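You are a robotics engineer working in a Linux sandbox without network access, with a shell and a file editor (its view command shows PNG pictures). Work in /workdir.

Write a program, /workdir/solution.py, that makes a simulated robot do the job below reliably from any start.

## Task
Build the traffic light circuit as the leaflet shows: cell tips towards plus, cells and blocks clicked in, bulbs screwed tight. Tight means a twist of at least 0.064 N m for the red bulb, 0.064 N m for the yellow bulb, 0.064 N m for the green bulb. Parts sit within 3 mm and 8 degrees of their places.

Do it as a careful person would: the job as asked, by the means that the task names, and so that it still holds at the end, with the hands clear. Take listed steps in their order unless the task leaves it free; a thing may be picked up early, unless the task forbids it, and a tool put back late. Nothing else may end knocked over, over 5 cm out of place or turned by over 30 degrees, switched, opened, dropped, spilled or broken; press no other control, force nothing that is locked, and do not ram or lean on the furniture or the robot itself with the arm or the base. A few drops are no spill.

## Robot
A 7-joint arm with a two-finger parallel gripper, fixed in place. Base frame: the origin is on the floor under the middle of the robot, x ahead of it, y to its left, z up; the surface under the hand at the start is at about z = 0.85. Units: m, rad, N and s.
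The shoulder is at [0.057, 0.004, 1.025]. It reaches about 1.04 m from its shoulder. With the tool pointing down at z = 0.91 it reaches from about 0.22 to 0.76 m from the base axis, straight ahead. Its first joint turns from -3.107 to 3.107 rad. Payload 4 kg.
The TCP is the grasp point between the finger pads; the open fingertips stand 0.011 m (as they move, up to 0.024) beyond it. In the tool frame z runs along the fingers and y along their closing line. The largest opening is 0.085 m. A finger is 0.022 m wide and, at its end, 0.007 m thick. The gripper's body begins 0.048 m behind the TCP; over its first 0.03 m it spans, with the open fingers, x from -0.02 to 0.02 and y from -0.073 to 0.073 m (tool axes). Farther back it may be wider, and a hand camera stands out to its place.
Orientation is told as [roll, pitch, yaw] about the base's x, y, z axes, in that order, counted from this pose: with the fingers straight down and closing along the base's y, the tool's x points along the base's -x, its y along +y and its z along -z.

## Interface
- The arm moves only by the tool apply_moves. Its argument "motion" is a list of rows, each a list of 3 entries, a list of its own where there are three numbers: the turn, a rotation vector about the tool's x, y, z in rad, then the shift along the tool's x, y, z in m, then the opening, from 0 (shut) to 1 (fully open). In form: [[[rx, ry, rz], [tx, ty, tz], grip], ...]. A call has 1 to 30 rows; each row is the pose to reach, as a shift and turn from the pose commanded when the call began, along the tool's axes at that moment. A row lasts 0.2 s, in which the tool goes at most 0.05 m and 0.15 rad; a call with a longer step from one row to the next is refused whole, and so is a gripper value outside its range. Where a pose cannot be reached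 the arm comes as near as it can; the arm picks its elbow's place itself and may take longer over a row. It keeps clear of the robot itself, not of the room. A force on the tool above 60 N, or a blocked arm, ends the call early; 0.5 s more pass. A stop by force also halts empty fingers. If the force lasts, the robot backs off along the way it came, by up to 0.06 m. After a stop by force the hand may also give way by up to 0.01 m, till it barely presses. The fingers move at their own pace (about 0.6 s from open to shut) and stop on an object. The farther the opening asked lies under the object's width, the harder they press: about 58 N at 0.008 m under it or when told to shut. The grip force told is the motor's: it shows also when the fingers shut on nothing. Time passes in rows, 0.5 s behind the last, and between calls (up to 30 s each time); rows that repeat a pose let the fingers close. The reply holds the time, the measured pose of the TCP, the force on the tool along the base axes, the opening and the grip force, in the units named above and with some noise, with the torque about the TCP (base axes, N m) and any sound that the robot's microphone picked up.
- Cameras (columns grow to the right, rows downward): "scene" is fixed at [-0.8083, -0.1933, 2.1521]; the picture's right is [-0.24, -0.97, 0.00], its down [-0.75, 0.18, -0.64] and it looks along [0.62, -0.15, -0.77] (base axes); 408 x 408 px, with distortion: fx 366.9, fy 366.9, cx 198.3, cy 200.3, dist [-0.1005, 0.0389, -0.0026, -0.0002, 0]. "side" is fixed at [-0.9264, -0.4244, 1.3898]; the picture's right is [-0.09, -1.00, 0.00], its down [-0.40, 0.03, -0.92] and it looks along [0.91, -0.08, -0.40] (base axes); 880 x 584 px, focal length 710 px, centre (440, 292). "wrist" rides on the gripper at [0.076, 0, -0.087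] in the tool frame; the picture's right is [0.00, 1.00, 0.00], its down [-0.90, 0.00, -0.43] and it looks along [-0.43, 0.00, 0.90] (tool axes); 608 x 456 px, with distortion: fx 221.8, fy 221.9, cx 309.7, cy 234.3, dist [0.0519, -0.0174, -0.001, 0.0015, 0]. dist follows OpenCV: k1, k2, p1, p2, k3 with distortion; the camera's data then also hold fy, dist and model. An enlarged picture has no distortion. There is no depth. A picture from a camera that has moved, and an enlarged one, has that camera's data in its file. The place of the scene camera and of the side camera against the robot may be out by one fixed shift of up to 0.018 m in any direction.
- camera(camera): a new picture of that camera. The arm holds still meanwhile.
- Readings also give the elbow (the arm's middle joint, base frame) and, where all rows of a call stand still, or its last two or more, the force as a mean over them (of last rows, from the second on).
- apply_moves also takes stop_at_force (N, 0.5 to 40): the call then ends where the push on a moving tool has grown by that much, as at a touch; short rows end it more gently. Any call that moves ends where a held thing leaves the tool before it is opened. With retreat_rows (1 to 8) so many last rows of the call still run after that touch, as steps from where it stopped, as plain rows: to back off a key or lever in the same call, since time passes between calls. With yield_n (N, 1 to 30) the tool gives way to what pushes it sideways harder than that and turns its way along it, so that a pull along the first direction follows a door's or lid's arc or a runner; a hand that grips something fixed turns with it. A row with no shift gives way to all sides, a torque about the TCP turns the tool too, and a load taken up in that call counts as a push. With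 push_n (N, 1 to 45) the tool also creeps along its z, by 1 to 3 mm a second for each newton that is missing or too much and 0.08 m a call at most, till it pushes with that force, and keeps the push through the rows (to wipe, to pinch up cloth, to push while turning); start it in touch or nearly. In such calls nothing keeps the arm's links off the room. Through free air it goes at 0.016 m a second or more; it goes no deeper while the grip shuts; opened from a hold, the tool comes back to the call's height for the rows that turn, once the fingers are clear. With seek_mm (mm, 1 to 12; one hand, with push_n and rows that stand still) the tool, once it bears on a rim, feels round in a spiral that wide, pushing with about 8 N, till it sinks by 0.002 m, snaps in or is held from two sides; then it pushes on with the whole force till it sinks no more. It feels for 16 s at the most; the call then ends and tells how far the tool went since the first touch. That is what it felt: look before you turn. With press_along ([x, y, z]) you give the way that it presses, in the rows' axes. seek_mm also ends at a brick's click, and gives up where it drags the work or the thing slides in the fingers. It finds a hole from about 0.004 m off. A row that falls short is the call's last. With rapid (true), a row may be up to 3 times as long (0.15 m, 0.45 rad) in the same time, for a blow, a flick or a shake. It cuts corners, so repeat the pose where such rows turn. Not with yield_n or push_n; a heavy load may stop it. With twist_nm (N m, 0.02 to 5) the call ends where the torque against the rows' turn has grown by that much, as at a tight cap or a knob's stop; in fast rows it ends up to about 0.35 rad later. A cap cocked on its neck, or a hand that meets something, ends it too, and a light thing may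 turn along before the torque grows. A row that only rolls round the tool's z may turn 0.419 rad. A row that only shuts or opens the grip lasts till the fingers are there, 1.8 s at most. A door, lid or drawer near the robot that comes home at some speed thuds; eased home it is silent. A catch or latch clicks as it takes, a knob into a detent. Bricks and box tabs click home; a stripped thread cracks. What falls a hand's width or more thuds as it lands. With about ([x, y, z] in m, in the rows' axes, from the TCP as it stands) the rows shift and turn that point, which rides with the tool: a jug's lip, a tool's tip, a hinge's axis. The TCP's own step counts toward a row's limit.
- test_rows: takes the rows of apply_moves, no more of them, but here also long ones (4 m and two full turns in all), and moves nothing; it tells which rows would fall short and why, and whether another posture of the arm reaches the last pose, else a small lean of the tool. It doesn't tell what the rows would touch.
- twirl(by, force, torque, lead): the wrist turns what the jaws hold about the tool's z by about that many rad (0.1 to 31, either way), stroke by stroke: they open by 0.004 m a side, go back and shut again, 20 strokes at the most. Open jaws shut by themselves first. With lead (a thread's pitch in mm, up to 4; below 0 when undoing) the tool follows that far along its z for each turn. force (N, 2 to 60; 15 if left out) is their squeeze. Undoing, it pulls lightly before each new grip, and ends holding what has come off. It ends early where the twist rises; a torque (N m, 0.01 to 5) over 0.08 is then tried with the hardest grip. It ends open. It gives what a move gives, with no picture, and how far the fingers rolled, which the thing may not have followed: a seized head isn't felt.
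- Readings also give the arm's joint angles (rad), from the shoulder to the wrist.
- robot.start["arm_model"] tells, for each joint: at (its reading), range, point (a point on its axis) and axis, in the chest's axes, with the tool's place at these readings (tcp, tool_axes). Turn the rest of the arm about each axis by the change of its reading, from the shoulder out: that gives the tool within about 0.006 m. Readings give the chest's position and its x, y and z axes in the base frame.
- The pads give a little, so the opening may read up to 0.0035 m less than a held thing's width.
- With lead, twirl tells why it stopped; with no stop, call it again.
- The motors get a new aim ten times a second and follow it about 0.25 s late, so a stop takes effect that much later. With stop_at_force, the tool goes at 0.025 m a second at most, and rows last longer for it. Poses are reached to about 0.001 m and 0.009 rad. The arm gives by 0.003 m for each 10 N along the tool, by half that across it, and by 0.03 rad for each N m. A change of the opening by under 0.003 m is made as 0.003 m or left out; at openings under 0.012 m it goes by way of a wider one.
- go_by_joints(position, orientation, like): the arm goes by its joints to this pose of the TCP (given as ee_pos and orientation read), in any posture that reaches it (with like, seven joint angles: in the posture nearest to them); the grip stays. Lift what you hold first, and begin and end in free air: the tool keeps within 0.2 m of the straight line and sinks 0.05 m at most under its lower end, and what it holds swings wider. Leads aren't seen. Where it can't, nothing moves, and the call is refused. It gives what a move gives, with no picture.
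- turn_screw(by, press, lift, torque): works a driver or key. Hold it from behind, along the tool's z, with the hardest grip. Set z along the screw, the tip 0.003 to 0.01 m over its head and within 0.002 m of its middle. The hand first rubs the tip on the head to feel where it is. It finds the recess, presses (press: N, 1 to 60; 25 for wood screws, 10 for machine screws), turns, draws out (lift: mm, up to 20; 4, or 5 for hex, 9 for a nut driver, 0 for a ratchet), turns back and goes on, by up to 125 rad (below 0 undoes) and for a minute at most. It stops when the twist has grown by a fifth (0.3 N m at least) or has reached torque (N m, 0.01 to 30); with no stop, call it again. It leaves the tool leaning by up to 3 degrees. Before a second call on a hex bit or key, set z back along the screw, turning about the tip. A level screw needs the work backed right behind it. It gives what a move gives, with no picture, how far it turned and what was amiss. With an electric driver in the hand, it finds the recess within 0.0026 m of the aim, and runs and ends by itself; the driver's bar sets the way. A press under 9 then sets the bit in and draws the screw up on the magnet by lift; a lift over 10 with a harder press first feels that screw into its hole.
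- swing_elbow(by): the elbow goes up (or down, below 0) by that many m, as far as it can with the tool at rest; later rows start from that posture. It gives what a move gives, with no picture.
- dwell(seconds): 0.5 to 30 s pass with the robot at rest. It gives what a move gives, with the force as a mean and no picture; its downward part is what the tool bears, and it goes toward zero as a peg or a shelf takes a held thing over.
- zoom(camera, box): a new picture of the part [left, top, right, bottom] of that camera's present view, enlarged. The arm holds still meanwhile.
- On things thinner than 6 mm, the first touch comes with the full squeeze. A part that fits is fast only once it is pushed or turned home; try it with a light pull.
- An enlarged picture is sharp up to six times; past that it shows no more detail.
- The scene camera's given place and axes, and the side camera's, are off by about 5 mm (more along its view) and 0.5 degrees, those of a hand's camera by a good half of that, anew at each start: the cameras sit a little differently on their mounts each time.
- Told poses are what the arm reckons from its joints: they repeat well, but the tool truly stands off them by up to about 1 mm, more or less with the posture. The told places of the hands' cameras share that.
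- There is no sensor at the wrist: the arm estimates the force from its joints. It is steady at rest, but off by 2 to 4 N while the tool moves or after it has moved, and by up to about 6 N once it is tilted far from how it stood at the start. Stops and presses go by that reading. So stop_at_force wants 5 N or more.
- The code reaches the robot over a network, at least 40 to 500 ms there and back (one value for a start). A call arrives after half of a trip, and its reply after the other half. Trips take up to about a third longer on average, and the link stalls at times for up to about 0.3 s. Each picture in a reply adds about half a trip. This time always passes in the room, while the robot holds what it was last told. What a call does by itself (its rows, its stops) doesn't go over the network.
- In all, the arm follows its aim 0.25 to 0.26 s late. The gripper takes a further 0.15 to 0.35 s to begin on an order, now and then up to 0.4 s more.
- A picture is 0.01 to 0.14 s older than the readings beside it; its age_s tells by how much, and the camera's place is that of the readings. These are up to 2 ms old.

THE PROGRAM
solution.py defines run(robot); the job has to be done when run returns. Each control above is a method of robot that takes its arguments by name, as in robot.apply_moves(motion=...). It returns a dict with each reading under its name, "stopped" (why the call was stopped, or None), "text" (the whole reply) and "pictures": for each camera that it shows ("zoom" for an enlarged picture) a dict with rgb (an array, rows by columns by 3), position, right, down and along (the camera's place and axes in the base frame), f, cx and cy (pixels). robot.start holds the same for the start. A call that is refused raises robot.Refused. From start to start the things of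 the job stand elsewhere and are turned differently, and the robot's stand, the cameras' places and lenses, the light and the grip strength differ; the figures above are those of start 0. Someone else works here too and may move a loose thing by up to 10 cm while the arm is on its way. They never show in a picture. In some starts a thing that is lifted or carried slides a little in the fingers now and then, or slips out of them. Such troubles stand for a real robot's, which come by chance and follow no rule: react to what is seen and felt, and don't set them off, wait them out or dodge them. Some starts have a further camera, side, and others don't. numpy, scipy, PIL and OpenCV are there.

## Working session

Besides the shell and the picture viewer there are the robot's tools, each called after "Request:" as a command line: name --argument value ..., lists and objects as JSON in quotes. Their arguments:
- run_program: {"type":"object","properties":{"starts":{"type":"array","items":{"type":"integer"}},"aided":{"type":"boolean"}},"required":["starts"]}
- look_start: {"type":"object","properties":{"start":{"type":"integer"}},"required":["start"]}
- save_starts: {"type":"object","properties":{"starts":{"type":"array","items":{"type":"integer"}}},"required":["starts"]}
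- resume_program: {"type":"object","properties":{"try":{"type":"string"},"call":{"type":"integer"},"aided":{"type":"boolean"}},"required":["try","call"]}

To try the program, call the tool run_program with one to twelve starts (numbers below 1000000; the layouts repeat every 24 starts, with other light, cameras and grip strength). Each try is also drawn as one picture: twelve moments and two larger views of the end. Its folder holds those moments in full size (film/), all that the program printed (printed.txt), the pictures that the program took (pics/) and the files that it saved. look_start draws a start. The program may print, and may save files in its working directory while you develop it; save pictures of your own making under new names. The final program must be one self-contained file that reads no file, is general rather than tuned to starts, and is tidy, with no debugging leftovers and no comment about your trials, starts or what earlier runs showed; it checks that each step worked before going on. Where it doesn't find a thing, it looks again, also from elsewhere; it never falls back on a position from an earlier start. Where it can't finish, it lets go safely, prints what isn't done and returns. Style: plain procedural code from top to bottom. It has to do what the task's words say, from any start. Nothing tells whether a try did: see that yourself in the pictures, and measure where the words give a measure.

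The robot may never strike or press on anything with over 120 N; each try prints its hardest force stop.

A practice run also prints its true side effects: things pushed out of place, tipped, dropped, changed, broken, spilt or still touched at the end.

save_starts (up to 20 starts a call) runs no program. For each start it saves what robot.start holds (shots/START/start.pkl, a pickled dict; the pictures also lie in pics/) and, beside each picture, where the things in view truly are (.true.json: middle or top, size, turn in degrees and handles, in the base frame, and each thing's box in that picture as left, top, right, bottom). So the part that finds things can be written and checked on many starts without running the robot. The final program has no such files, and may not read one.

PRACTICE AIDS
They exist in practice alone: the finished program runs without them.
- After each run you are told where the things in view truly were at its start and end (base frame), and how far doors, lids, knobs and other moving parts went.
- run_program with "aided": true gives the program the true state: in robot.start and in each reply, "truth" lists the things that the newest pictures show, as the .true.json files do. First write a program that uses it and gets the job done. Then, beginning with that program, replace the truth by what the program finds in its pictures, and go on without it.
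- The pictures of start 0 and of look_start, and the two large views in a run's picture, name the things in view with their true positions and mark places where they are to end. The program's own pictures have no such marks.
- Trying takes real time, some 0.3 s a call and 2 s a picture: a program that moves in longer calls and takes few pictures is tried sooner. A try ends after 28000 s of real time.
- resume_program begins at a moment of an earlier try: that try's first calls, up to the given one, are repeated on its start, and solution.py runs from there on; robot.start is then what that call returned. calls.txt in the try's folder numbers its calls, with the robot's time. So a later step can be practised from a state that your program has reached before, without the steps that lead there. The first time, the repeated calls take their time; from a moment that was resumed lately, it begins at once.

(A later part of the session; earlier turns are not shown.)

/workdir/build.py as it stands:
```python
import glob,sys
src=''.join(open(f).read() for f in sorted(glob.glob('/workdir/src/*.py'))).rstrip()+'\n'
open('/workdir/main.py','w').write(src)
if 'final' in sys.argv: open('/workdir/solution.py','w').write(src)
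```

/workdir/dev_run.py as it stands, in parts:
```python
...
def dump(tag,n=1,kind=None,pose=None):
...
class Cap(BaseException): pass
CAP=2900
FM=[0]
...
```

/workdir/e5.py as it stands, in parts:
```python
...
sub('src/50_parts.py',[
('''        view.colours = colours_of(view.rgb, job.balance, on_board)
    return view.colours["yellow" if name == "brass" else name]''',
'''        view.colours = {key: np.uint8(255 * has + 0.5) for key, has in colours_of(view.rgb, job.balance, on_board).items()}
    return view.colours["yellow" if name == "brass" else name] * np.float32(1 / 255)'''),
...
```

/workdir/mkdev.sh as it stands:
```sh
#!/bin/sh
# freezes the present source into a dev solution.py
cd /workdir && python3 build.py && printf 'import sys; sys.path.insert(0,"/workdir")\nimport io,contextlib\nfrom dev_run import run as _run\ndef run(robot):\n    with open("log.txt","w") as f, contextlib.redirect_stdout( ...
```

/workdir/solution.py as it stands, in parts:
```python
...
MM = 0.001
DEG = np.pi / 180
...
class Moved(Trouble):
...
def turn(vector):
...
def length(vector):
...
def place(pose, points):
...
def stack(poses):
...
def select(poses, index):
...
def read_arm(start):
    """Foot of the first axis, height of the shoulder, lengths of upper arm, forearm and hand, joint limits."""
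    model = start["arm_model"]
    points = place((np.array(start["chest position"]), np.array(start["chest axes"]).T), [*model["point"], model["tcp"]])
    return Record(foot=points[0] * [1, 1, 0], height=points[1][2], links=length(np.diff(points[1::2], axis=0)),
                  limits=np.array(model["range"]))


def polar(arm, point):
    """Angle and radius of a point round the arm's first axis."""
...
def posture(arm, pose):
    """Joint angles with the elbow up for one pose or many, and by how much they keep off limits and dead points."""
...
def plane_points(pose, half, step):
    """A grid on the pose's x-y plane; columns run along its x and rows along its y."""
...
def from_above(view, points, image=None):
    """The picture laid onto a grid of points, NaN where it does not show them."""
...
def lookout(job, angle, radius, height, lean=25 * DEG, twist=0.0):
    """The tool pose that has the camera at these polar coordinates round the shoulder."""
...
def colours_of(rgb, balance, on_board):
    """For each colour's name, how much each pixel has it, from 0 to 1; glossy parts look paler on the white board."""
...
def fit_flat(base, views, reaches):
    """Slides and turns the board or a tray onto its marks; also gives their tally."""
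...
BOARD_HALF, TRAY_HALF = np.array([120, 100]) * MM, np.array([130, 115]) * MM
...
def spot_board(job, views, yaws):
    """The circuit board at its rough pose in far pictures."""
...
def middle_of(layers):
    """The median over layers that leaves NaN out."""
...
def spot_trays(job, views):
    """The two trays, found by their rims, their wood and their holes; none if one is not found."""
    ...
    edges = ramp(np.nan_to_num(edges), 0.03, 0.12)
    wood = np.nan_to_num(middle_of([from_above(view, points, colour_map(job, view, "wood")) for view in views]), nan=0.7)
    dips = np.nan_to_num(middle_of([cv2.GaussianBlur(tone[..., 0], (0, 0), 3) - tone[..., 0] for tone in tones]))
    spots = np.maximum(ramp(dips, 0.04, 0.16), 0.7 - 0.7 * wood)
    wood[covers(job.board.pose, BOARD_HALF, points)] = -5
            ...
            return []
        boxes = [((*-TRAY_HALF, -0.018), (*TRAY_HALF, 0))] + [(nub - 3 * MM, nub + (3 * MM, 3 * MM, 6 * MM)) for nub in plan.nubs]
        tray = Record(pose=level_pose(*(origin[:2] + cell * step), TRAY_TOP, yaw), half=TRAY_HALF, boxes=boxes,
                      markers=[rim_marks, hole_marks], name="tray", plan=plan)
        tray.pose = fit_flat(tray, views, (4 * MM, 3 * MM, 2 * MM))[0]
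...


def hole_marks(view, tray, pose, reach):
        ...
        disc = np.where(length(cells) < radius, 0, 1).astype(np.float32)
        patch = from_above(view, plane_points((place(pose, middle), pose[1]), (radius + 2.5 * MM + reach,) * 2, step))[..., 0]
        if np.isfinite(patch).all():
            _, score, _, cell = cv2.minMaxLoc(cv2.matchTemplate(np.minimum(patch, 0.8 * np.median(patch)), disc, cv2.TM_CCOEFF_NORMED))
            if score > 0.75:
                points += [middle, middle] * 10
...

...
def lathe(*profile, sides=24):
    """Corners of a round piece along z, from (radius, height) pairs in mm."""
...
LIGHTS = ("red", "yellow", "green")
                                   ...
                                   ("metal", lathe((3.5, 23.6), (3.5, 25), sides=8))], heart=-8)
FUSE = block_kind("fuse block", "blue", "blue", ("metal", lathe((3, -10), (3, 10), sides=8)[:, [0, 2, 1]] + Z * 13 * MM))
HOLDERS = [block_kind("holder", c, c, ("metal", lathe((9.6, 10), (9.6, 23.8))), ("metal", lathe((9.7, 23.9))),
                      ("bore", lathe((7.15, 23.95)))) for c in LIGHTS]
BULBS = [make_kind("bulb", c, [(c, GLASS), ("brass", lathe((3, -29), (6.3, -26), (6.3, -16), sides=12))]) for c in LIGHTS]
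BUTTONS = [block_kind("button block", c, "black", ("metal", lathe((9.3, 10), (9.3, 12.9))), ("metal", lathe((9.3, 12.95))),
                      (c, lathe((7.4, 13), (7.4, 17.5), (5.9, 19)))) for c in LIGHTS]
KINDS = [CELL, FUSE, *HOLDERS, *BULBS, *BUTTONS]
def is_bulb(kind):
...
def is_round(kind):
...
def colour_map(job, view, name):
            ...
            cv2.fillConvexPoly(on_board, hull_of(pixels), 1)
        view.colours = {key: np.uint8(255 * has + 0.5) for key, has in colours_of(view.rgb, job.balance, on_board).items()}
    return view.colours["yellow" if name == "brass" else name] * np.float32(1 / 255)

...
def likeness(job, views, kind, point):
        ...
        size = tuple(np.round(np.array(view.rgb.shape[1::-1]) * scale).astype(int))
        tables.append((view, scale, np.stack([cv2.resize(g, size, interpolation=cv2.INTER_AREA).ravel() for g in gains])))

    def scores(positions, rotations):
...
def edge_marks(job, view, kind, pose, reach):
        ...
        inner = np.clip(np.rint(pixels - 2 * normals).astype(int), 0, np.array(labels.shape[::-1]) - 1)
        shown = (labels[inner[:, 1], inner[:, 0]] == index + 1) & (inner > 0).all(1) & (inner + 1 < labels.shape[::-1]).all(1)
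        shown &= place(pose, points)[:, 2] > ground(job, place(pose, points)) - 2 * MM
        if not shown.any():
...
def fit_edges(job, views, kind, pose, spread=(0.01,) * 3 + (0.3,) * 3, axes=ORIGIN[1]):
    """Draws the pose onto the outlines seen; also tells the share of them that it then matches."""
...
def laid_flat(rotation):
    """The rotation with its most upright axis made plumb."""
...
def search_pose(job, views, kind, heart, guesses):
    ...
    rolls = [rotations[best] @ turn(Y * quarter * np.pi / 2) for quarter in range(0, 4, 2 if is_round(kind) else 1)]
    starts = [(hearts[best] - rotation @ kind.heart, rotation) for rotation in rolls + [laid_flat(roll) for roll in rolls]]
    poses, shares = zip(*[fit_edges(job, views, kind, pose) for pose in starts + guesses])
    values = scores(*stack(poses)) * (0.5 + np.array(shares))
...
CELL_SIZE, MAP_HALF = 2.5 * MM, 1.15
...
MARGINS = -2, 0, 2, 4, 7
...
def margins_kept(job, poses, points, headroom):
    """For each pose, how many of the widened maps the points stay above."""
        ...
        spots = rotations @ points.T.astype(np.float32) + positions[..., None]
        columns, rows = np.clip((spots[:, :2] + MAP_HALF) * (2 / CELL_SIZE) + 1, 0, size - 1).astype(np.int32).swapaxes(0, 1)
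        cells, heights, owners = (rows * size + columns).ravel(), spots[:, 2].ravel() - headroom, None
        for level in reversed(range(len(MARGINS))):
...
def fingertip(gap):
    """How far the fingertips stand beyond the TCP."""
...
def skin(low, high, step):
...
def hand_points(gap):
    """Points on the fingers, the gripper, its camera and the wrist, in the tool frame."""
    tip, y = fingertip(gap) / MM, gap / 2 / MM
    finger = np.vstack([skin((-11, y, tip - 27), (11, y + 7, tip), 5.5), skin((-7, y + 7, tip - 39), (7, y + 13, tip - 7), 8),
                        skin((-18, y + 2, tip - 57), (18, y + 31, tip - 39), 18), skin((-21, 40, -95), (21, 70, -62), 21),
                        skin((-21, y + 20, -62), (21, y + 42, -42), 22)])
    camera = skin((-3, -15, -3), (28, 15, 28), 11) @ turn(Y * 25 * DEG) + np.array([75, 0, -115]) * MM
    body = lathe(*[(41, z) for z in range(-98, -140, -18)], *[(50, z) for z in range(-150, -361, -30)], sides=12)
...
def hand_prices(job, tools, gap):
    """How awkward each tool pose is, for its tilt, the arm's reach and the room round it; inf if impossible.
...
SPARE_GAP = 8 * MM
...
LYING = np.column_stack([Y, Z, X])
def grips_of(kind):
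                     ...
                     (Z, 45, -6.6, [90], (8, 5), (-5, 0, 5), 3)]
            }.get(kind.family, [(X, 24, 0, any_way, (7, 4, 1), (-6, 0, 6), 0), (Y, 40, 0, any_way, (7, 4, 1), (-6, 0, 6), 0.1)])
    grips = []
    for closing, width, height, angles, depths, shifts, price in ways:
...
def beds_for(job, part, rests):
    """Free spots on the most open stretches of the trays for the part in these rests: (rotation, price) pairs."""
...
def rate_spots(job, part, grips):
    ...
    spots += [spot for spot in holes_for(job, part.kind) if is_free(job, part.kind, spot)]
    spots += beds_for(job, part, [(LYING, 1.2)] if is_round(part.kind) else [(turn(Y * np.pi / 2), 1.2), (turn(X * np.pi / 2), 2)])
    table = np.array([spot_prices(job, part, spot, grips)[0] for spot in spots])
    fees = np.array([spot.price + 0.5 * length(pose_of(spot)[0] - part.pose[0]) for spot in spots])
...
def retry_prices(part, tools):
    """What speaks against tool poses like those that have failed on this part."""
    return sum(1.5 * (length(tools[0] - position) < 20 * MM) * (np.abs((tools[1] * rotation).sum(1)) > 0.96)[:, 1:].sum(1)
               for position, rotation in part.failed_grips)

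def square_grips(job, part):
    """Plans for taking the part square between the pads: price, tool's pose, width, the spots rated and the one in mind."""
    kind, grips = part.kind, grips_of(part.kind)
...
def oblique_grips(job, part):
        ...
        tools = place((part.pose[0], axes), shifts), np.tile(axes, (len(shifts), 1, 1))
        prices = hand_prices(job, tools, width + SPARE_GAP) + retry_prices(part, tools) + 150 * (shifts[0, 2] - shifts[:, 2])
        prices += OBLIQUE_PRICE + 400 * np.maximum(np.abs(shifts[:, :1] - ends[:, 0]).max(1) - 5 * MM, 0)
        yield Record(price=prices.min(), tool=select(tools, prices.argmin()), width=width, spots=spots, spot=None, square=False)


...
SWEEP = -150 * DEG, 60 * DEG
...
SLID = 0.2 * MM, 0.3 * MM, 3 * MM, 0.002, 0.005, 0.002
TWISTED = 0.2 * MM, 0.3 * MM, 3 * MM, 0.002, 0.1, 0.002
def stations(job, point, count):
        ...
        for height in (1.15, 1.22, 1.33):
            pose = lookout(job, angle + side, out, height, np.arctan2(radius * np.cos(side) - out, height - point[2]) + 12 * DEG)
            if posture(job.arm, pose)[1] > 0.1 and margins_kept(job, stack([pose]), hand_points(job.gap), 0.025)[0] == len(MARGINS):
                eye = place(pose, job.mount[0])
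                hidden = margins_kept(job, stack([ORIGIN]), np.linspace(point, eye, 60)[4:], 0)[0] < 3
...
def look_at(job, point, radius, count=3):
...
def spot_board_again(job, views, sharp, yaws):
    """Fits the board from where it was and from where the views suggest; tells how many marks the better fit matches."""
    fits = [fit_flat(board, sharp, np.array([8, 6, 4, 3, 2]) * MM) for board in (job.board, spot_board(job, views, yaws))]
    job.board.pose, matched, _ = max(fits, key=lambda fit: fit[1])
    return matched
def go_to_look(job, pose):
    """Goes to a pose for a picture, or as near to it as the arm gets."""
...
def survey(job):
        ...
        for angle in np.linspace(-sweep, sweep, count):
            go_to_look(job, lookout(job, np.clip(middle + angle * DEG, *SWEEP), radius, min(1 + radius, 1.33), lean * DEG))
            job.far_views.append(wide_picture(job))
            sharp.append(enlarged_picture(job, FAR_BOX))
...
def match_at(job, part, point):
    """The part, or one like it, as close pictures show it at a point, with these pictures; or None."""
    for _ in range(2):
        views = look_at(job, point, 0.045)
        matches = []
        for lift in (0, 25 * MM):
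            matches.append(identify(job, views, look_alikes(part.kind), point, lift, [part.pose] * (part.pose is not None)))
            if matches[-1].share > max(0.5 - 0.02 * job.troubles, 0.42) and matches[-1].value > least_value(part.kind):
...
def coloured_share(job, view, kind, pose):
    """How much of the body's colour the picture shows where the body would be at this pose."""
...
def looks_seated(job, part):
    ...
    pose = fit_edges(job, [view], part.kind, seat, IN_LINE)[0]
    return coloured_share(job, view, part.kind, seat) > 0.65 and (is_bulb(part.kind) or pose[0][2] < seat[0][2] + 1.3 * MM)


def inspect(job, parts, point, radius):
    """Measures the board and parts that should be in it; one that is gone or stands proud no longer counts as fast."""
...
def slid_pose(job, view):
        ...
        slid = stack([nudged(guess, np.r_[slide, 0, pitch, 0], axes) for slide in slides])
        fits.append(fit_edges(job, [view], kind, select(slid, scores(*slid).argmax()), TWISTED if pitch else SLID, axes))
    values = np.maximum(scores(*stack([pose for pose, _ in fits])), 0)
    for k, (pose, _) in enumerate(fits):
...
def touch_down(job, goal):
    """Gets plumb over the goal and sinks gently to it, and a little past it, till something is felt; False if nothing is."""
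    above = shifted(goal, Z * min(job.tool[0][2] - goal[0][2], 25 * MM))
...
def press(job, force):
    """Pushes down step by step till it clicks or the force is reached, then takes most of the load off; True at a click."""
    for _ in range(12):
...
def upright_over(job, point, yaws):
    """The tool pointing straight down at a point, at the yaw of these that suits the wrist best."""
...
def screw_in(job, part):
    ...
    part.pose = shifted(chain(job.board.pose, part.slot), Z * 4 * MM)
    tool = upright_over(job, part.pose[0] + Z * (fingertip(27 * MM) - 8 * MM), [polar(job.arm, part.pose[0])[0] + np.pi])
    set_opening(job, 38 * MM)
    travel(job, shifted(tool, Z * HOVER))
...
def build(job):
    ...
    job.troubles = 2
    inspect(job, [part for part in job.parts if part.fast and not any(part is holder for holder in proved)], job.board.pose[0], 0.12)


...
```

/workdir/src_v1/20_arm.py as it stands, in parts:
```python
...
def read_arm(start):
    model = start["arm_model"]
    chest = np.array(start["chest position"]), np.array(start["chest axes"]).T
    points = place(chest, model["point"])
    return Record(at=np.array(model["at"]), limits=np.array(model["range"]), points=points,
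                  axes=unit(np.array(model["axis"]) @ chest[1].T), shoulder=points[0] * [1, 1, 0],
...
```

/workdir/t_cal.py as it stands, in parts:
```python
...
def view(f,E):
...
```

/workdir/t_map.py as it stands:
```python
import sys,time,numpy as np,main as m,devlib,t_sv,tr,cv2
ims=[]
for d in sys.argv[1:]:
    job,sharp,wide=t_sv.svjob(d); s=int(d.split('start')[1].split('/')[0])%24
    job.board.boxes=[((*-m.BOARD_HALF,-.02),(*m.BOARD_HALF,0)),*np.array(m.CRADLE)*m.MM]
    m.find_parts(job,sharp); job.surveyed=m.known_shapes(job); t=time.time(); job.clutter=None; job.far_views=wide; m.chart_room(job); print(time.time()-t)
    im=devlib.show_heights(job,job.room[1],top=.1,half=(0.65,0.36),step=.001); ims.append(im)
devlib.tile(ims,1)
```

```bash
cd /workdir; cat > e11.py <<'EOF'
import glob
R=[
('''    points = place((np.array(start["chest position"]), np.array(start["chest axes"]).T), [*model["point"], model["tcp"]])
''','''    chest = np.array(start["chest position"]), np.array(start["chest axes"]).T
    points = place(chest, [*model["point"], model["tcp"]])
'''),
('''    wood = np.nan_to_num(middle_of([from_above(view, points, colour_map(job, view, "wood")) for view in views]), nan=0.7)
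''','''    wood = middle_of([from_above(view, points, colour_map(job, view, "wood")) for view in views])
    wood = np.nan_to_num(wood, nan=0.7)
'''),
('''        boxes = [((*-TRAY_HALF, -0.018), (*TRAY_HALF, 0))] + [(nub - 3 * MM, nub + (3 * MM, 3 * MM, 6 * MM)) for nub in plan.nubs]
''','''        boxes = [((*-TRAY_HALF, -0.018), (*TRAY_HALF, 0))]
        boxes += [(nub - 3 * MM, nub + (3 * MM, 3 * MM, 6 * MM)) for nub in plan.nubs]
'''),
('''        patch = from_above(view, plane_points((place(pose, middle), pose[1]), (radius + 2.5 * MM + reach,) * 2, step))[..., 0]
''','''        around = plane_points((place(pose, middle), pose[1]), (radius + 2.5 * MM + reach,) * 2, step)
        patch = from_above(view, around)[..., 0]
'''),
('''            _, score, _, cell = cv2.minMaxLoc(cv2.matchTemplate(np.minimum(patch, 0.8 * np.median(patch)), disc, cv2.TM_CCOEFF_NORMED))
''','''            scores = cv2.matchTemplate(np.minimum(patch, 0.8 * np.median(patch)), disc, cv2.TM_CCOEFF_NORMED)
            _, score, _, cell = cv2.minMaxLoc(scores)
'''),
('''"blue", "blue", ("metal", lathe((3, -10)''','''"blue", "blue",
                  ("metal", lathe((3, -10)'''),
('''(6.3, -16), sides=12))]) for c in LIGHTS]''','''(6.3, -16), sides=12))])
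         for c in LIGHTS]'''),
('''(9.3, 12.9))), ("metal", lathe((9.3, 12.95))),
                      (c, lathe((7.4, 13), (7.4, 17.5), (5.9, 19)))) for c in LIGHTS]''','''(9.3, 12.9))),
                      ("metal", lathe((9.3, 12.95))), (c, lathe((7.4, 13), (7.4, 17.5), (5.9, 19)))) for c in LIGHTS]'''),
('''        view.colours = {key: np.uint8(255 * has + 0.5) for key, has in colours_of(view.rgb, job.balance, on_board).items()}
''','''        colours = colours_of(view.rgb, job.balance, on_board)
        view.colours = {key: np.uint8(255 * has + 0.5) for key, has in colours.items()}
'''),
('''        tables.append((view, scale, np.stack([cv2.resize(g, size, interpolation=cv2.INTER_AREA).ravel() for g in gains])))
''','''        gains = [cv2.resize(gain, size, interpolation=cv2.INTER_AREA).ravel() for gain in gains]
        tables.append((view, scale, np.stack(gains)))
'''),
('''        shown = (labels[inner[:, 1], inner[:, 0]] == index + 1) & (inner > 0).all(1) & (inner + 1 < labels.shape[::-1]).all(1)
''','''        shown = labels[inner[:, 1], inner[:, 0]] == index + 1
        shown &= (inner > 0).all(1) & (inner + 1 < labels.shape[::-1]).all(1)
'''),
('''    starts = [(hearts[best] - rotation @ kind.heart, rotation) for rotation in rolls + [laid_flat(roll) for roll in rolls]]
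''','''    rolls += [laid_flat(roll) for roll in rolls]
    starts = [(hearts[best] - roll @ kind.heart, roll) for roll in rolls]
'''),
('''        columns, rows = np.clip((spots[:, :2] + MAP_HALF) * (2 / CELL_SIZE) + 1, 0, size - 1).astype(np.int32).swapaxes(0, 1)
''','''        under = np.clip((spots[:, :2] + MAP_HALF) * (2 / CELL_SIZE) + 1, 0, size - 1)
        columns, rows = under.astype(np.int32).swapaxes(0, 1)
'''),
('''5.5), skin((-7, y + 7, tip - 39), (7, y + 13, tip - 7), 8),
                        skin((-18, y + 2, tip - 57), (18, y + 31, tip - 39), 18), skin((-21, 40, -95), (21, 70, -62), 21),
                        skin((-21, y + 20''','''5.5),
                        skin((-7, y + 7, tip - 39), (7, y + 13, tip - 7), 8),
                        skin((-18, y + 2, tip - 57), (18, y + 31, tip - 39), 18),
                        skin((-21, 40, -95), (21, 70, -62), 21), skin((-21, y + 20'''),
('''(-6, 0, 6), 0), (Y, 40, 0, any_way''','''(-6, 0, 6), 0),
                                (Y, 40, 0, any_way'''),
('''    spots += beds_for(job, part, [(LYING, 1.2)] if is_round(part.kind) else [(turn(Y * np.pi / 2), 1.2), (turn(X * np.pi / 2), 2)])
''','''    rests = [(LYING, 1.2)] if is_round(part.kind) else [(turn(Y * np.pi / 2), 1.2), (turn(X * np.pi / 2), 2)]
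    spots += beds_for(job, part, rests)
'''),
('''    return sum(1.5 * (length(tools[0] - position) < 20 * MM) * (np.abs(''','''    return sum(1.5 * (length(tools[0] - position) < 20 * MM)
               * (np.abs('''),
('''"""Plans for taking the part square between the pads: price, tool's pose, width, the spots rated and the one in mind."""''','''"""Plans for taking the part square between the pads: price, tool's pose, width, spots rated, the spot in mind."""'''),
('''        prices = hand_prices(job, tools, width + SPARE_GAP) + retry_prices(part, tools) + 150 * (shifts[0, 2] - shifts[:, 2])
''','''        prices = hand_prices(job, tools, width + SPARE_GAP) + retry_prices(part, tools)
        prices += 150 * (shifts[0, 2] - shifts[:, 2])
'''),
('''width=width, spots=spots, spot=None, square=False)''','''width=width, spots=spots, spot=None,
                     square=False)'''),
('''            pose = lookout(job, angle + side, out, height, np.arctan2(radius * np.cos(side) - out, height - point[2]) + 12 * DEG)
            if posture(job.arm, pose)[1] > 0.1 and margins_kept(job, stack([pose]), hand_points(job.gap), 0.025)[0] == len(MARGINS):
''','''            lean = np.arctan2(radius * np.cos(side) - out, height - point[2]) + 12 * DEG
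            pose = lookout(job, angle + side, out, height, lean)
            roomy = margins_kept(job, stack([pose]), hand_points(job.gap), 0.025)[0] == len(MARGINS)
            if roomy and posture(job.arm, pose)[1] > 0.1:
'''),
('''"""Fits the board from where it was and from where the views suggest; tells how many marks the better fit matches."""
    fits = [fit_flat(board, sharp, np.array([8, 6, 4, 3, 2]) * MM) for board in (job.board, spot_board(job, views, yaws))]
''','''"""Fits the board from where it was and from where the views suggest; tells how many marks then match."""
    guesses = job.board, spot_board(job, views, yaws)
    fits = [fit_flat(board, sharp, np.array([8, 6, 4, 3, 2]) * MM) for board in guesses]
'''),
('''            go_to_look(job, lookout(job, np.clip(middle + angle * DEG, *SWEEP), radius, min(1 + radius, 1.33), lean * DEG))
''','''            bearing = np.clip(middle + angle * DEG, *SWEEP)
            go_to_look(job, lookout(job, bearing, radius, min(1 + radius, 1.33), lean * DEG))
'''),
('''    for _ in range(2):
        views = look_at(job, point, 0.045)
''','''    guesses = [] if part.pose is None else [part.pose]
    for _ in range(2):
        views = look_at(job, point, 0.045)
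'''),
('''point, lift, [part.pose] * (part.pose is not None)))''','''point, lift, guesses))'''),
('''    return coloured_share(job, view, part.kind, seat) > 0.65 and (is_bulb(part.kind) or pose[0][2] < seat[0][2] + 1.3 * MM)
''','''    low = is_bulb(part.kind) or pose[0][2] < seat[0][2] + 1.3 * MM
    return low and coloured_share(job, view, part.kind, seat) > 0.65
'''),
('''        fits.append(fit_edges(job, [view], kind, select(slid, scores(*slid).argmax()), TWISTED if pitch else SLID, axes))
''','''        best = select(slid, scores(*slid).argmax())
        fits.append(fit_edges(job, [view], kind, best, TWISTED if pitch else SLID, axes))
'''),
('''"""Gets plumb over the goal and sinks gently to it, and a little past it, till something is felt; False if nothing is."""''','''"""Gets plumb over the goal and sinks gently, to a little past it at most; True if something is felt."""'''),
('''"""Pushes down step by step till it clicks or the force is reached, then takes most of the load off; True at a click."""''','''"""Pushes down in steps till it clicks or the force is reached, then eases off; True at a click."""'''),
('''    tool = upright_over(job, part.pose[0] + Z * (fingertip(27 * MM) - 8 * MM), [polar(job.arm, part.pose[0])[0] + np.pi])
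''','''    outward = polar(job.arm, part.pose[0])[0] + np.pi
    tool = upright_over(job, part.pose[0] + Z * (fingertip(27 * MM) - 8 * MM), [outward])
'''),
('''    inspect(job, [part for part in job.parts if part.fast and not any(part is holder for holder in proved)], job.board.pose[0], 0.12)
''','''    to_check = [part for part in job.parts if part.fast and not any(part is holder for holder in proved)]
    inspect(job, to_check, job.board.pose[0], 0.12)
'''),
]
F={f:open(f).read() for f in glob.glob('src/*.py')}
for a,b in R:
    hit=[f for f in F if a in F[f]]
    assert len(hit)==1 and F[hit[0]].count(a)==1,(a,hit)
    F[hit[0]]=F[hit[0]].replace(a,b)
for f,s in F.items(): open(f,'w').write(s)
EOF
python3 e11.py && python3 build.py final && awk 'length>120{print FNR": "$0}' solution.py; python3 - <<'EOF'
import ast
def fs(p): return {n.name if hasattr(n,'name') else ast.dump(n):ast.dump(n) for n in ast.parse(open(p).read()).body}
a,b=fs('/workdir/final_v1.py'),fs('/workdir/solution.py')
print('changed:',[k[:40] for k in b if a.get(k)!=b[k]])
EOF
(time python3 t_map.py runs/027_start37/sv1) 2>&1 | head -3; cp solution.py final_v1.py; md5sum solution.py
```

```text
changed: ['read_arm', 'spot_trays', 'hole_marks', 'colour_map', 'likeness', 'edge_marks', 'search_pose', 'margins_kept', 'rate_spots', 'square_grips', 'oblique_grips', 'stations', 'spot_board_again', 'survey', 'match_at', 'looks_seated', 'slid_pose', 'touch_down', 'press', 'screw_in', 'build']
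6.4116432666778564

real	0m40.318s
c93bfcfd87a34ccaa58d20a17c06dc40  solution.py
```

Request:
run_program --starts '[96,101,103,104,107,112]'

```text
start 96: the program ran to its end; ended at 1060 s after 634 calls; force stops 0; side effects: none; picture: runs/030_start96/film.png
truly, at the start (base frame, m): circuit board middle [0.306, -0.324, 0.871], turned -139.0 degrees; round cell middle [0.084, -0.362, 0.881], turned 77.0 degrees; round cell middle [0.019, -0.475, 0.881], turned 138.0 degrees; fuse block middle [-0.005, -0.517, 0.875], turned -138.0 degrees; red bulb holder middle [0.548, -0.138, 0.879], turned -135.0 degrees; yellow bulb holder middle [0.725, -0.072, 0.871], turned 161.0 degrees; green bulb holder middle [0.605, -0.081, 0.879], turned -135.0 degrees; red bulb middle [0.132, -0.548, 0.877], turned -138.0 degrees; yellow bulb middle [0.191, -0.494, 0.877], turned -138.0 degrees; green bulb middle [0.073, -0.602, 0.877], turned -138.0 degrees; red button block middle [0.414, -0.117, 0.876], turned -135.0 degrees; yellow button block middle [0.451, -0.243, 0.865], turned -135.0 degrees; green button block middle [0.588, 0.062, 0.862], turned -158.0 degrees; plug block board middle [0.509, -0.099, 0.859], turned -135.0 degrees; board marker middle [0.463, -0.364, 0.859], turned 49.0 degrees; parcel tape roll middle [0.735, -0.184, 0.874], turned 45.0 degrees
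truly, at the end (base frame, m): circuit board middle [0.306, -0.324, 0.871], turned -139.0 degrees; round cell middle [0.372, -0.356, 0.887], turned -139.0 degrees; round cell middle [0.328, -0.394, 0.887], turned -139.0 degrees; fuse block middle [0.233, -0.384, 0.878], turned 41.0 degrees; red bulb holder middle [0.369, -0.267, 0.883], turned -139.0 degrees; yellow bulb holder middle [0.324, -0.306, 0.883], turned 41.0 degrees; green bulb holder middle [0.278, -0.345, 0.883], turned -139.0 degrees; red bulb middle [0.369, -0.267, 0.916], turned -98.0 degrees; yellow bulb middle [0.324, -0.306, 0.915], turned -95.0 degrees; green bulb middle [0.278, -0.345, 0.915], turned 75.0 degrees; red button block middle [0.332, -0.225, 0.88], turned -139.0 degrees; yellow button block middle [0.287, -0.264, 0.88], turned 41.0 degrees; green button block middle [0.242, -0.303, 0.88], turned 41.0 degrees; bulb board middle [0.091, -0.504, 0.862], turned -137.0 degrees
The circuit is built.

start 101: the program ran to its end; ended at 1508 s after 821 calls; force stops 0; side effects: none; picture: runs/030_start101/film.png
truly, at the start (base frame, m): circuit board middle [0.48, -0.1, 0.871], turned -90.0 degrees; round cell middle [0.484, -0.45, 0.881], turned 49.0 degrees; round cell middle [0.642, -0.559, 0.863], turned -143.0 degrees; fuse block middle [0.425, -0.47, 0.875], turned -90.0 degrees; red bulb holder middle [0.516, 0.199, 0.879], turned -93.0 degrees; yellow bulb holder middle [0.511, 0.119, 0.879], turned -93.0 degrees; green bulb holder middle [0.521, 0.279, 0.879], turned -93.0 degrees; red bulb middle [0.54, -0.39, 0.877], turned -90.0 degrees; yellow bulb middle [0.626, -0.243, 0.864], turned -23.0 degrees; green bulb middle [0.61, -0.399, 0.864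], turned 83.0 degrees; red button block middle [0.513, 0.046, 0.862], turned -172.0 degrees; yellow button block middle [0.699, 0.117, 0.862], turned -24.0 degrees; green button block middle [0.406, 0.205, 0.876], turned -93.0 degrees; board marker middle [0.635, -0.03, 0.859], turned 94.0 degrees; big barcoded slide box middle [0.72, -0.21, 0.877], turned -86.0 degrees; plug block board middle [0.461, 0.202, 0.859], turned -93.0 degrees
truly, at the end (base frame, m): circuit board middle [0.48, -0.1, 0.871], turned -90.0 degrees; round cell middle [0.548, -0.129, 0.887], turned -90.0 degrees; round cell middle [0.548, -0.071, 0.888], turned -90.0 degrees; fuse block middle [0.478, -0.195, 0.878], turned -90.0 degrees; red bulb holder middle [0.479, -0.015, 0.882], turned -90.0 degrees; yellow bulb holder middle [0.478, -0.075, 0.883], turned -90.0 degrees; green bulb holder middle [0.478, -0.135, 0.882], turned -90.0 degrees; red bulb middle [0.479, -0.015, 0.915], turned 170.0 degrees; yellow bulb middle [0.478, -0.075, 0.915], turned 21.0 degrees; green bulb middle [0.478, -0.135, 0.915], turned -38.0 degrees; red button block middle [0.422, -0.015, 0.88], turned 90.0 degrees; yellow button block middle [0.422, -0.075, 0.88], turned -90.0 degrees; green button block middle [0.422, -0.135, 0.88], turned -90.0 degrees
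yellow button block: it no longer lies as it did
yellow button block: it is not where it was looked for
The circuit is built.

start 103: the program ran to its end; ended at 1388 s after 819 calls; force stops 0; side effects: none; picture: runs/030_start103/film.png
truly, at the start (base frame, m): circuit board middle [0.279, -0.306, 0.871], turned 47.0 degrees; round cell middle [-0.054, -0.517, 0.881], turned -145.0 degrees; round cell middle [0.172, -0.583, 0.881], turned -3.0 degrees; fuse block middle [0.001, -0.537, 0.875], turned -134.0 degrees; red bulb holder middle [0.67, -0.055, 0.866], turned 45.0 degrees; yellow bulb holder middle [0.388, -0.03, 0.865], turned 132.0 degrees; green bulb holder middle [0.605, -0.081, 0.879], turned -135.0 degrees; red bulb middle [0.02, -0.398, 0.864], turned 81.0 degrees; yellow bulb middle [0.195, -0.503, 0.877], turned -134.0 degrees; green bulb middle [0.083, -0.617, 0.877], turned -134.0 degrees; red button block middle [0.351, -0.155, 0.862], turned -134.0 degrees; yellow button block middle [0.562, 0.106, 0.862], turned 81.0 degrees; green button block middle [0.636, -0.266, 0.862], turned -53.0 degrees; board marker middle [0.463, -0.364, 0.859], turned 49.0 degrees; big barcoded slide box middle [0.396, -0.552, 0.877], turned -131.0 degrees; plug block board middle [0.509, -0.099, 0.859], turned -135.0 degrees
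truly, at the end (base frame, m): circuit board middle [0.279, -0.306, 0.871], turned 47.0 degrees; round cell middle [0.21, -0.281, 0.887], turned 47.0 degrees; round cell middle [0.25, -0.239, 0.887], turned 47.0 degrees; fuse block middle [0.346, -0.239, 0.878], turned 47.0 degrees; red bulb holder middle [0.222, -0.37, 0.882], turned -133.0 degrees; yellow bulb holder middle [0.264, -0.326, 0.882], turned -133.0 degrees; green bulb holder middle [0.305, -0.282, 0.882], turned 47.0 degrees; red bulb middle [0.222, -0.369, 0.915], turned -63.0 degrees; yellow bulb middle [0.264, -0.326, 0.915], turned 107.0 degrees; green bulb middle [0.305, -0.282, 0.915], turned -79.0 degrees; red button block middle [0.263, -0.408, 0.88], turned 47.0 degrees; yellow button block middle [0.304, -0.364, 0.88], turned -133.0 degrees; green button block middle [0.345, -0.321, 0.88], turned -133.0 degrees; board marker middle [0.463, -0.364, 0.859], turned 49.0 degrees; big barcoded slide box middle [0.396, -0.552, 0.877], turned -131.0 degrees; bulb board middle [0.096, -0.518, 0.862], turned -134.0 degrees
green button block: it no longer lies as it did
green button block: it is not where it was looked for
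The circuit is built.

start 104: the program ran to its end; ended at 1854 s after 885 calls; force stops 0; side effects: none; picture: runs/030_start104/film.png
truly, at the start (base frame, m): circuit board middle [0.377, -0.426, 0.871], turned -133.0 degrees; round cell middle [0.177, -0.778, 0.881], turned 10.0 degrees; round cell middle [0.365, -0.597, 0.863], turned -40.0 degrees; fuse block middle [0.132, -0.497, 0.862], turned 125.0 degrees; red bulb holder middle [0.64, -0.372, 0.865], turned -53.0 degrees; yellow bulb holder middle [0.564, -0.072, 0.866], turned 135.0 degrees; green bulb holder middle [0.675, -0.223, 0.879], turned -135.0 degrees; red bulb middle [0.269, -0.752, 0.864], turned 136.0 degrees; yellow bulb middle [0.269, -0.636, 0.877], turned -135.0 degrees; green bulb middle [0.269, -0.541, 0.864], turned -63.0 degrees; red button block middle [0.498, -0.132, 0.865], turned 163.0 degrees; yellow button block middle [0.726, -0.135, 0.862], turned 45.0 degrees; green button block middle [0.541, -0.202, 0.876], turned -135.0 degrees; plug block board middle [0.58, -0.241, 0.859], turned -135.0 degrees; board marker middle [0.534, -0.506, 0.859], turned 49.0 degrees
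truly, at the end (base frame, m): circuit board middle [0.377, -0.427, 0.871], turned -133.0 degrees; round cell middle [0.447, -0.452, 0.887], turned -133.0 degrees; round cell middle [0.407, -0.495, 0.887], turned -133.0 degrees; fuse block middle [0.311, -0.495, 0.878], turned -134.0 degrees; red bulb holder middle [0.434, -0.364, 0.882], turned 47.0 degrees; yellow bulb holder middle [0.393, -0.407, 0.882], turned -133.0 degrees; green bulb holder middle [0.352, -0.451, 0.883], turned -133.0 degrees; red bulb middle [0.434, -0.364, 0.915], turned 151.0 degrees; yellow bulb middle [0.393, -0.407, 0.915], turned 86.0 degrees; green bulb middle [0.352, -0.451, 0.915], turned -1.0 degrees; red button block middle [0.393, -0.325, 0.88], turned -133.0 degrees; yellow button block middle [0.352, -0.369, 0.88], turned -133.0 degrees; green button block middle [0.311, -0.413, 0.88], turned -133.0 degrees; plug block board middle [0.578, -0.241, 0.859], turned -135.0 degrees; board marker middle [0.534, -0.506, 0.859], turned 49.0 degrees
green bulb: the fingers did not close on it
The circuit is built.

start 107: the program ran to its end; ended at 1457 s after 715 calls; force stops 0; side effects: none; picture: runs/030_start107/film.png
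truly, at the start (base frame, m): circuit board middle [0.474, -0.309, 0.871], turned -137.0 degrees; round cell middle [0.257, -0.644, 0.881], turned -176.0 degrees; round cell middle [0.343, -0.627, 0.881], turned 62.0 degrees; fuse block middle [0.18, -0.562, 0.875], turned -135.0 degrees; red bulb holder middle [0.725, -0.173, 0.879], turned -135.0 degrees; yellow bulb holder middle [0.731, -0.442, 0.862], turned -39.0 degrees; green bulb holder middle [0.781, -0.117, 0.879], turned -135.0 degrees; red bulb middle [0.494, -0.539, 0.864], turned 107.0 degrees; yellow bulb middle [0.372, -0.425, 0.862], turned 120.0 degrees; green bulb middle [0.141, -0.488, 0.864], turned 10.0 degrees; red button block middle [0.59, -0.152, 0.876], turned -135.0 degrees; yellow button block middle [0.686, 0.067, 0.862], turned -115.0 degrees; green button block middle [0.647, -0.096, 0.876], turned -135.0 degrees; bulb board middle [0.276, -0.545, 0.862], turned -135.0 degrees
truly, at the end (base frame, m): circuit board middle [0.474, -0.309, 0.871], turned -137.0 degrees; round cell middle [0.541, -0.339, 0.887], turned -137.0 degrees; round cell middle [0.499, -0.379, 0.887], turned -137.0 degrees; fuse block middle [0.403, -0.372, 0.878], turned -137.0 degrees; red bulb holder middle [0.535, -0.25, 0.882], turned -137.0 degrees; yellow bulb holder middle [0.491, -0.291, 0.882], turned 43.0 degrees; green bulb holder middle [0.447, -0.331, 0.882], turned -137.0 degrees; red bulb middle [0.535, -0.249, 0.915], turned 73.0 degrees; yellow bulb middle [0.491, -0.291, 0.915], turned -24.0 degrees; green bulb middle [0.447, -0.331, 0.915], turned 178.0 degrees; red button block middle [0.497, -0.209, 0.88], turned -137.0 degrees; yellow button block middle [0.453, -0.249, 0.88],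 turned 43.0 degrees; green button block middle [0.409, -0.29, 0.88], turned 43.0 degrees; bulb board middle [0.276, -0.544, 0.862], turned -135.0 degrees; board marker middle [0.64, -0.4, 0.859], turned 49.0 degrees; big barcoded slide box middle [0.573, -0.587, 0.877], turned -131.0 degrees
The circuit is built.

start 112: the program ran to its end; ended at 2578 s after 1732 calls; force stops 0; side effects: none; picture: runs/030_start112/film.png
truly, at the start (base frame, m): circuit board middle [0.445, -0.375, 0.871], turned -135.0 degrees; round cell middle [0.305, -0.787, 0.863], turned -153.0 degrees; round cell middle [0.197, -0.48, 0.881], turned 55.0 degrees; fuse block middle [0.145, -0.598, 0.875], turned -135.0 degrees; red bulb holder middle [0.807, -0.2, 0.865], turned -45.0 degrees; yellow bulb holder middle [0.577, -0.306, 0.866], turned -135.0 degrees; green bulb holder middle [0.746, -0.152, 0.879], turned -135.0 degrees; red bulb middle [0.283, -0.622, 0.877], turned -135.0 degrees; yellow bulb middle [0.306, -0.44, 0.864], turned 163.0 degrees; green bulb middle [0.384, -0.617, 0.864], turned 29.0 degrees; red button block middle [0.555, -0.187, 0.876], turned -135.0 degrees; yellow button block middle [0.668, -0.074, 0.876], turned -135.0 degrees; green button block middle [0.514, -0.119, 0.865], turned 120.0 degrees; bulb board middle [0.24, -0.58, 0.862], turned -135.0 degrees
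truly, at the end (base frame, m): circuit board middle [0.446, -0.375, 0.871], turned -135.0 degrees; round cell middle [0.474, -0.444, 0.887], turned -135.0 degrees; round cell middle [0.514, -0.402, 0.887], turned -135.0 degrees; fuse block middle [0.377, -0.441, 0.878], turned -135.0 degrees; red bulb holder middle [0.505, -0.313, 0.882], turned -135.0 degrees; yellow bulb holder middle [0.462, -0.356, 0.882], turned 45.0 degrees; green bulb holder middle [0.42, -0.398, 0.882], turned -135.0 degrees; red bulb middle [0.504, -0.313, 0.915], turned 110.0 degrees; yellow bulb middle [0.462, -0.356, 0.915], turned 86.0 degrees; green bulb middle [0.42, -0.398, 0.915], turned -120.0 degrees; red button block middle [0.465, -0.274, 0.88], turned -135.0 degrees; yellow button block middle [0.422, -0.316, 0.88], turned -135.0 degrees; green button block middle [0.38, -0.359, 0.88], turned -135.0 degrees; board marker middle [0.605, -0.435, 0.859], turned 49.0 degrees; plug block board middle [0.65, -0.17, 0.859], turned -135.0 degrees; big barcoded slide box middle [0.537, -0.622, 0.877], turned -131.0 degrees
round cell: there is no room for the hand to take it
round cell: there is no room for the hand to take it
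round cell: there is no room for the hand to take it
round cell: there is no room for the hand to take it
round cell: there is no room for the hand to take it
round cell: there is no room for the hand to take it
round cell: there is no room for the hand to take it
round cell: there is no room for the hand to take it
round cell: there is no room for the hand to take it
round cell: there is no room for the hand to take it
round cell: there is no room for the hand to take it
round cell: there is no room for the hand to take it
round cell: there is no room for the hand to take it
Not done: round cell
```

View /workdir/runs/030_start112/film.png

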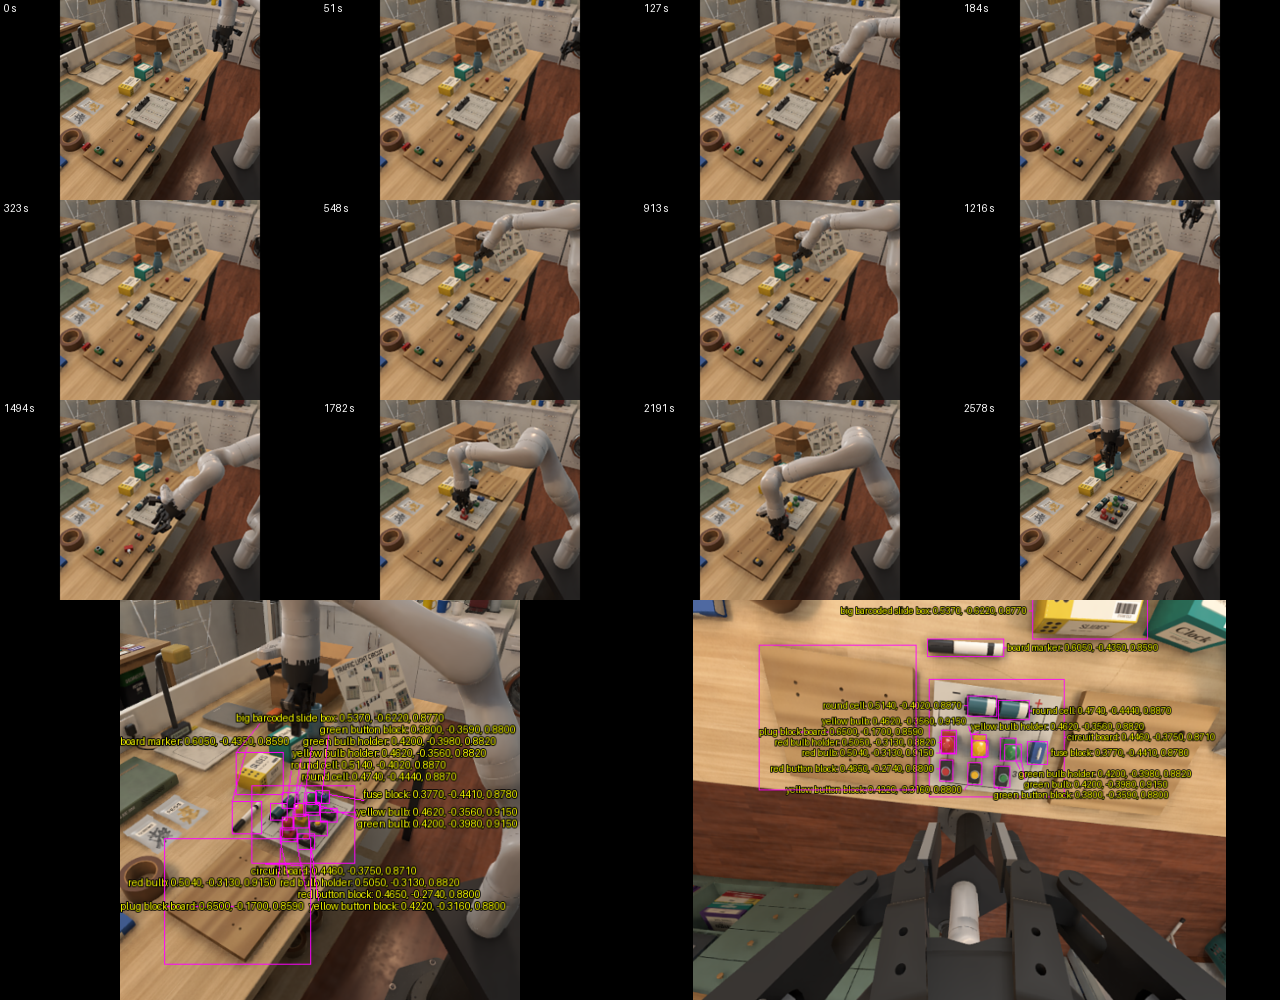

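```bash
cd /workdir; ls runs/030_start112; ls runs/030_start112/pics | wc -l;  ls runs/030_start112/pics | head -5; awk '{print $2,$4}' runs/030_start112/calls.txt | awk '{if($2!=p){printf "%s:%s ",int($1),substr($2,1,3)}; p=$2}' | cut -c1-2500
```

```text
calls.txt
film
film.png
pics
printed.txt
solution.py
1330
000_scene.json
000_scene.png
000_side.json
000_side.png
000_wrist.json
1:app 6:go_ 7:app 7:cam 9:app 9:cam 13:app 13:cam 19:app 20:zoo 22:app 25:zoo 30:app 31:swi 31:zoo 38:app 45:zoo 50:app 51:cam 51:zoo 52:app 53:cam 53:zoo 54:app 55:cam 55:zoo 57:app 58:swi 58:cam 58:zoo 60:app 61:swi 61:cam 61:zoo 63:app 65:swi 65:cam 65:zoo 67:app 67:cam 67:zoo 69:app 69:cam 69:zoo 70:app 70:cam 71:zoo 72:app 72:cam 73:zoo 74:app 74:cam 74:zoo 76:app 76:cam 76:zoo 79:app 79:cam 79:zoo 81:app 81:cam 81:zoo 83:app 83:cam 83:zoo 85:app 85:cam 85:zoo 87:app 87:cam 87:zoo 89:app 89:cam 89:zoo 92:app 92:cam 92:zoo 127:app 129:zoo 131:app 132:zoo 135:app 136:zoo 139:app 145:swi 145:zoo 148:app 150:zoo 152:app 161:swi 162:app 162:zoo 166:app 173:zoo 177:app 177:zoo 179:app 180:zoo 183:app 183:zoo 188:app 190:cam 190:zoo 192:app 193:cam 193:zoo 195:app 197:cam 197:zoo 199:app 200:swi 201:app 201:cam 201:zoo 203:app 204:swi 206:app 206:swi 207:app 214:go_ 215:app 215:cam 215:zoo 217:app 217:cam 217:zoo 220:app 222:cam 222:zoo 224:app 226:cam 226:zoo 228:app 229:cam 229:zoo 231:app 232:cam 233:zoo 234:app 236:cam 236:zoo 237:app 239:cam 239:zoo 241:app 242:cam 242:zoo 244:app 245:cam 245:zoo 248:app 250:cam 250:zoo 252:app 253:cam 253:zoo 255:app 256:cam 256:zoo 258:app 259:cam 259:zoo 261:app 262:cam 263:zoo 300:app 302:swi 304:app 304:zoo 306:app 307:zoo 310:app 310:zoo 322:app 323:swi 324:app 324:cam 324:zoo 326:app 327:cam 327:zoo 330:app 331:cam 331:zoo 334:app 335:swi 336:app 336:cam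 336:zoo 338:app 339:swi 340:app 340:cam 340:zoo 342:app 344:swi 344:cam 344:zoo 346:app 347:cam 347:zoo 350:app 351:cam 351:zoo 353:app 354:cam 354:zoo 356:app 357:cam 357:zoo 360:app 361:cam 361:zoo 363:app 364:cam 364:zoo 366:app 367:cam 367:zoo 370:app 372:cam 372:zoo 374:app 375:cam 375:zoo 377:app 378:cam 378:zoo 380:app 382:cam 382:zoo 384:app 385:cam 385:zoo 387:app 388:cam 388:zoo 426:app 428:zoo 431:app 431:zoo 434:app 435:zoo 446:app 447:cam 448:zoo 450:app 451:cam 451:zoo 453:app 454:cam 454:zoo 457:app 458:swi 459:app 459:cam 459:zoo 461:app 462:swi 463:app 463:cam 463:zoo 465:app 467:swi 467:cam 467:zoo 469:app 470:cam 470:zoo 472:app 473:cam 473:zoo 475:app 477:cam 477:zoo 479:app 480:cam 480:zoo 482:app 483:cam 484:zoo 486:app 487:cam 487:zoo 489:app 490:cam 490:zoo 492:app 494:cam 494:zoo 496:app 497:cam 497:zoo 499:app 500:cam 500:zoo 503:app 504:cam 504:zoo 506:app 508:cam 508:zoo 510:app 511:cam 511:zoo 548:app 549:zoo 551:app 552:zoo 555:app 555:zoo 560:app 562:cam 562:zoo 564:app 565:cam 565:zoo 567:app 568:swi 570:app 570:cam 570:zoo 573:app
```

```bash
cd /workdir; sed -i 's/^CAP=2900/CAP=330/' dev_run.py; ./mkdev.sh; cat t_room2.py
```

```text
import sys,glob,pickle,os,numpy as np,cv2,main as m,devlib
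from main import *
def setup(run,sv,d):
    job,vs=devlib.run_job(sorted(glob.glob(f'runs/{run}/{sv}/*.pkl')))
    job.arm=read_arm(pickle.load(open('shots/%d/start.pkl'%(int(run.split('start')[1])%24),'rb')))
    job.board.boxes=[((*-BOARD_HALF,-.02),(*BOARD_HALF,0)),*np.array(CRADLE)*MM]
    for t in job.trays: t.boxes=t.boxes+[(n-.003,n+(.003,.003,.006)) for n in t.plan.nubs]
    job.held=None; job.parts=parts_in_order(); job.far_views=vs[0::2]; job.troubles=0
    _,(v,*_)=devlib.views_of(f'runs/{run}/{d}'); kind=devlib.kind_for(v.kind) if v.kind!='blue fuse block' else FUSE
    k=max(i for i,p in enumerate(job.parts) if p.kind is kind); part=job.parts[k]
    for p in job.parts[:k]: p.fast=True
    f=f'/tmp/room_{run}_{sv}_{d}.pk'
    if os.path.exists(f):
        job.clutter,P=pickle.load(open(f,'rb'))
        for p,q in zip(job.parts,P): p.pose=q
    else:
        find_parts(job,vs[1::2]); part.pose=v.fit; job.surveyed=known_shapes(job); job.clutter=map_clutter(job,job.far_views); pickle.dump((job.clutter,[p.pose for p in job.parts]),open(f,'wb'))
    chart_room(job,part); return job,part
def desc(tool):
    t=np.degrees(np.arccos(min(1,-tool[1][2,2]))); return '%+.0f/%.0f'%(t*(1 if tool[1][2,0]>=0 else -1),np.degrees(np.arcsin(abs(tool[1][2,1]))))
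if __name__=='__main__':
  for a in sys.argv[2:]:
    job,part=setup(sys.argv[1],*a.split(':')); p=choose_grip(job,part)
    print(a,p and ('%.1f w%.0f %s m%d'%(p.price,p.width*1000,desc(p.tool),margins_kept(job,stack([p.tool]),hand_points(p.width+SPARE_GAP),.0014)[0]),(chain(invert(p.tool),part.pose)[0]*1000).round(),'spare %.2f'%posture(job.arm,p.tool)[1]))
```

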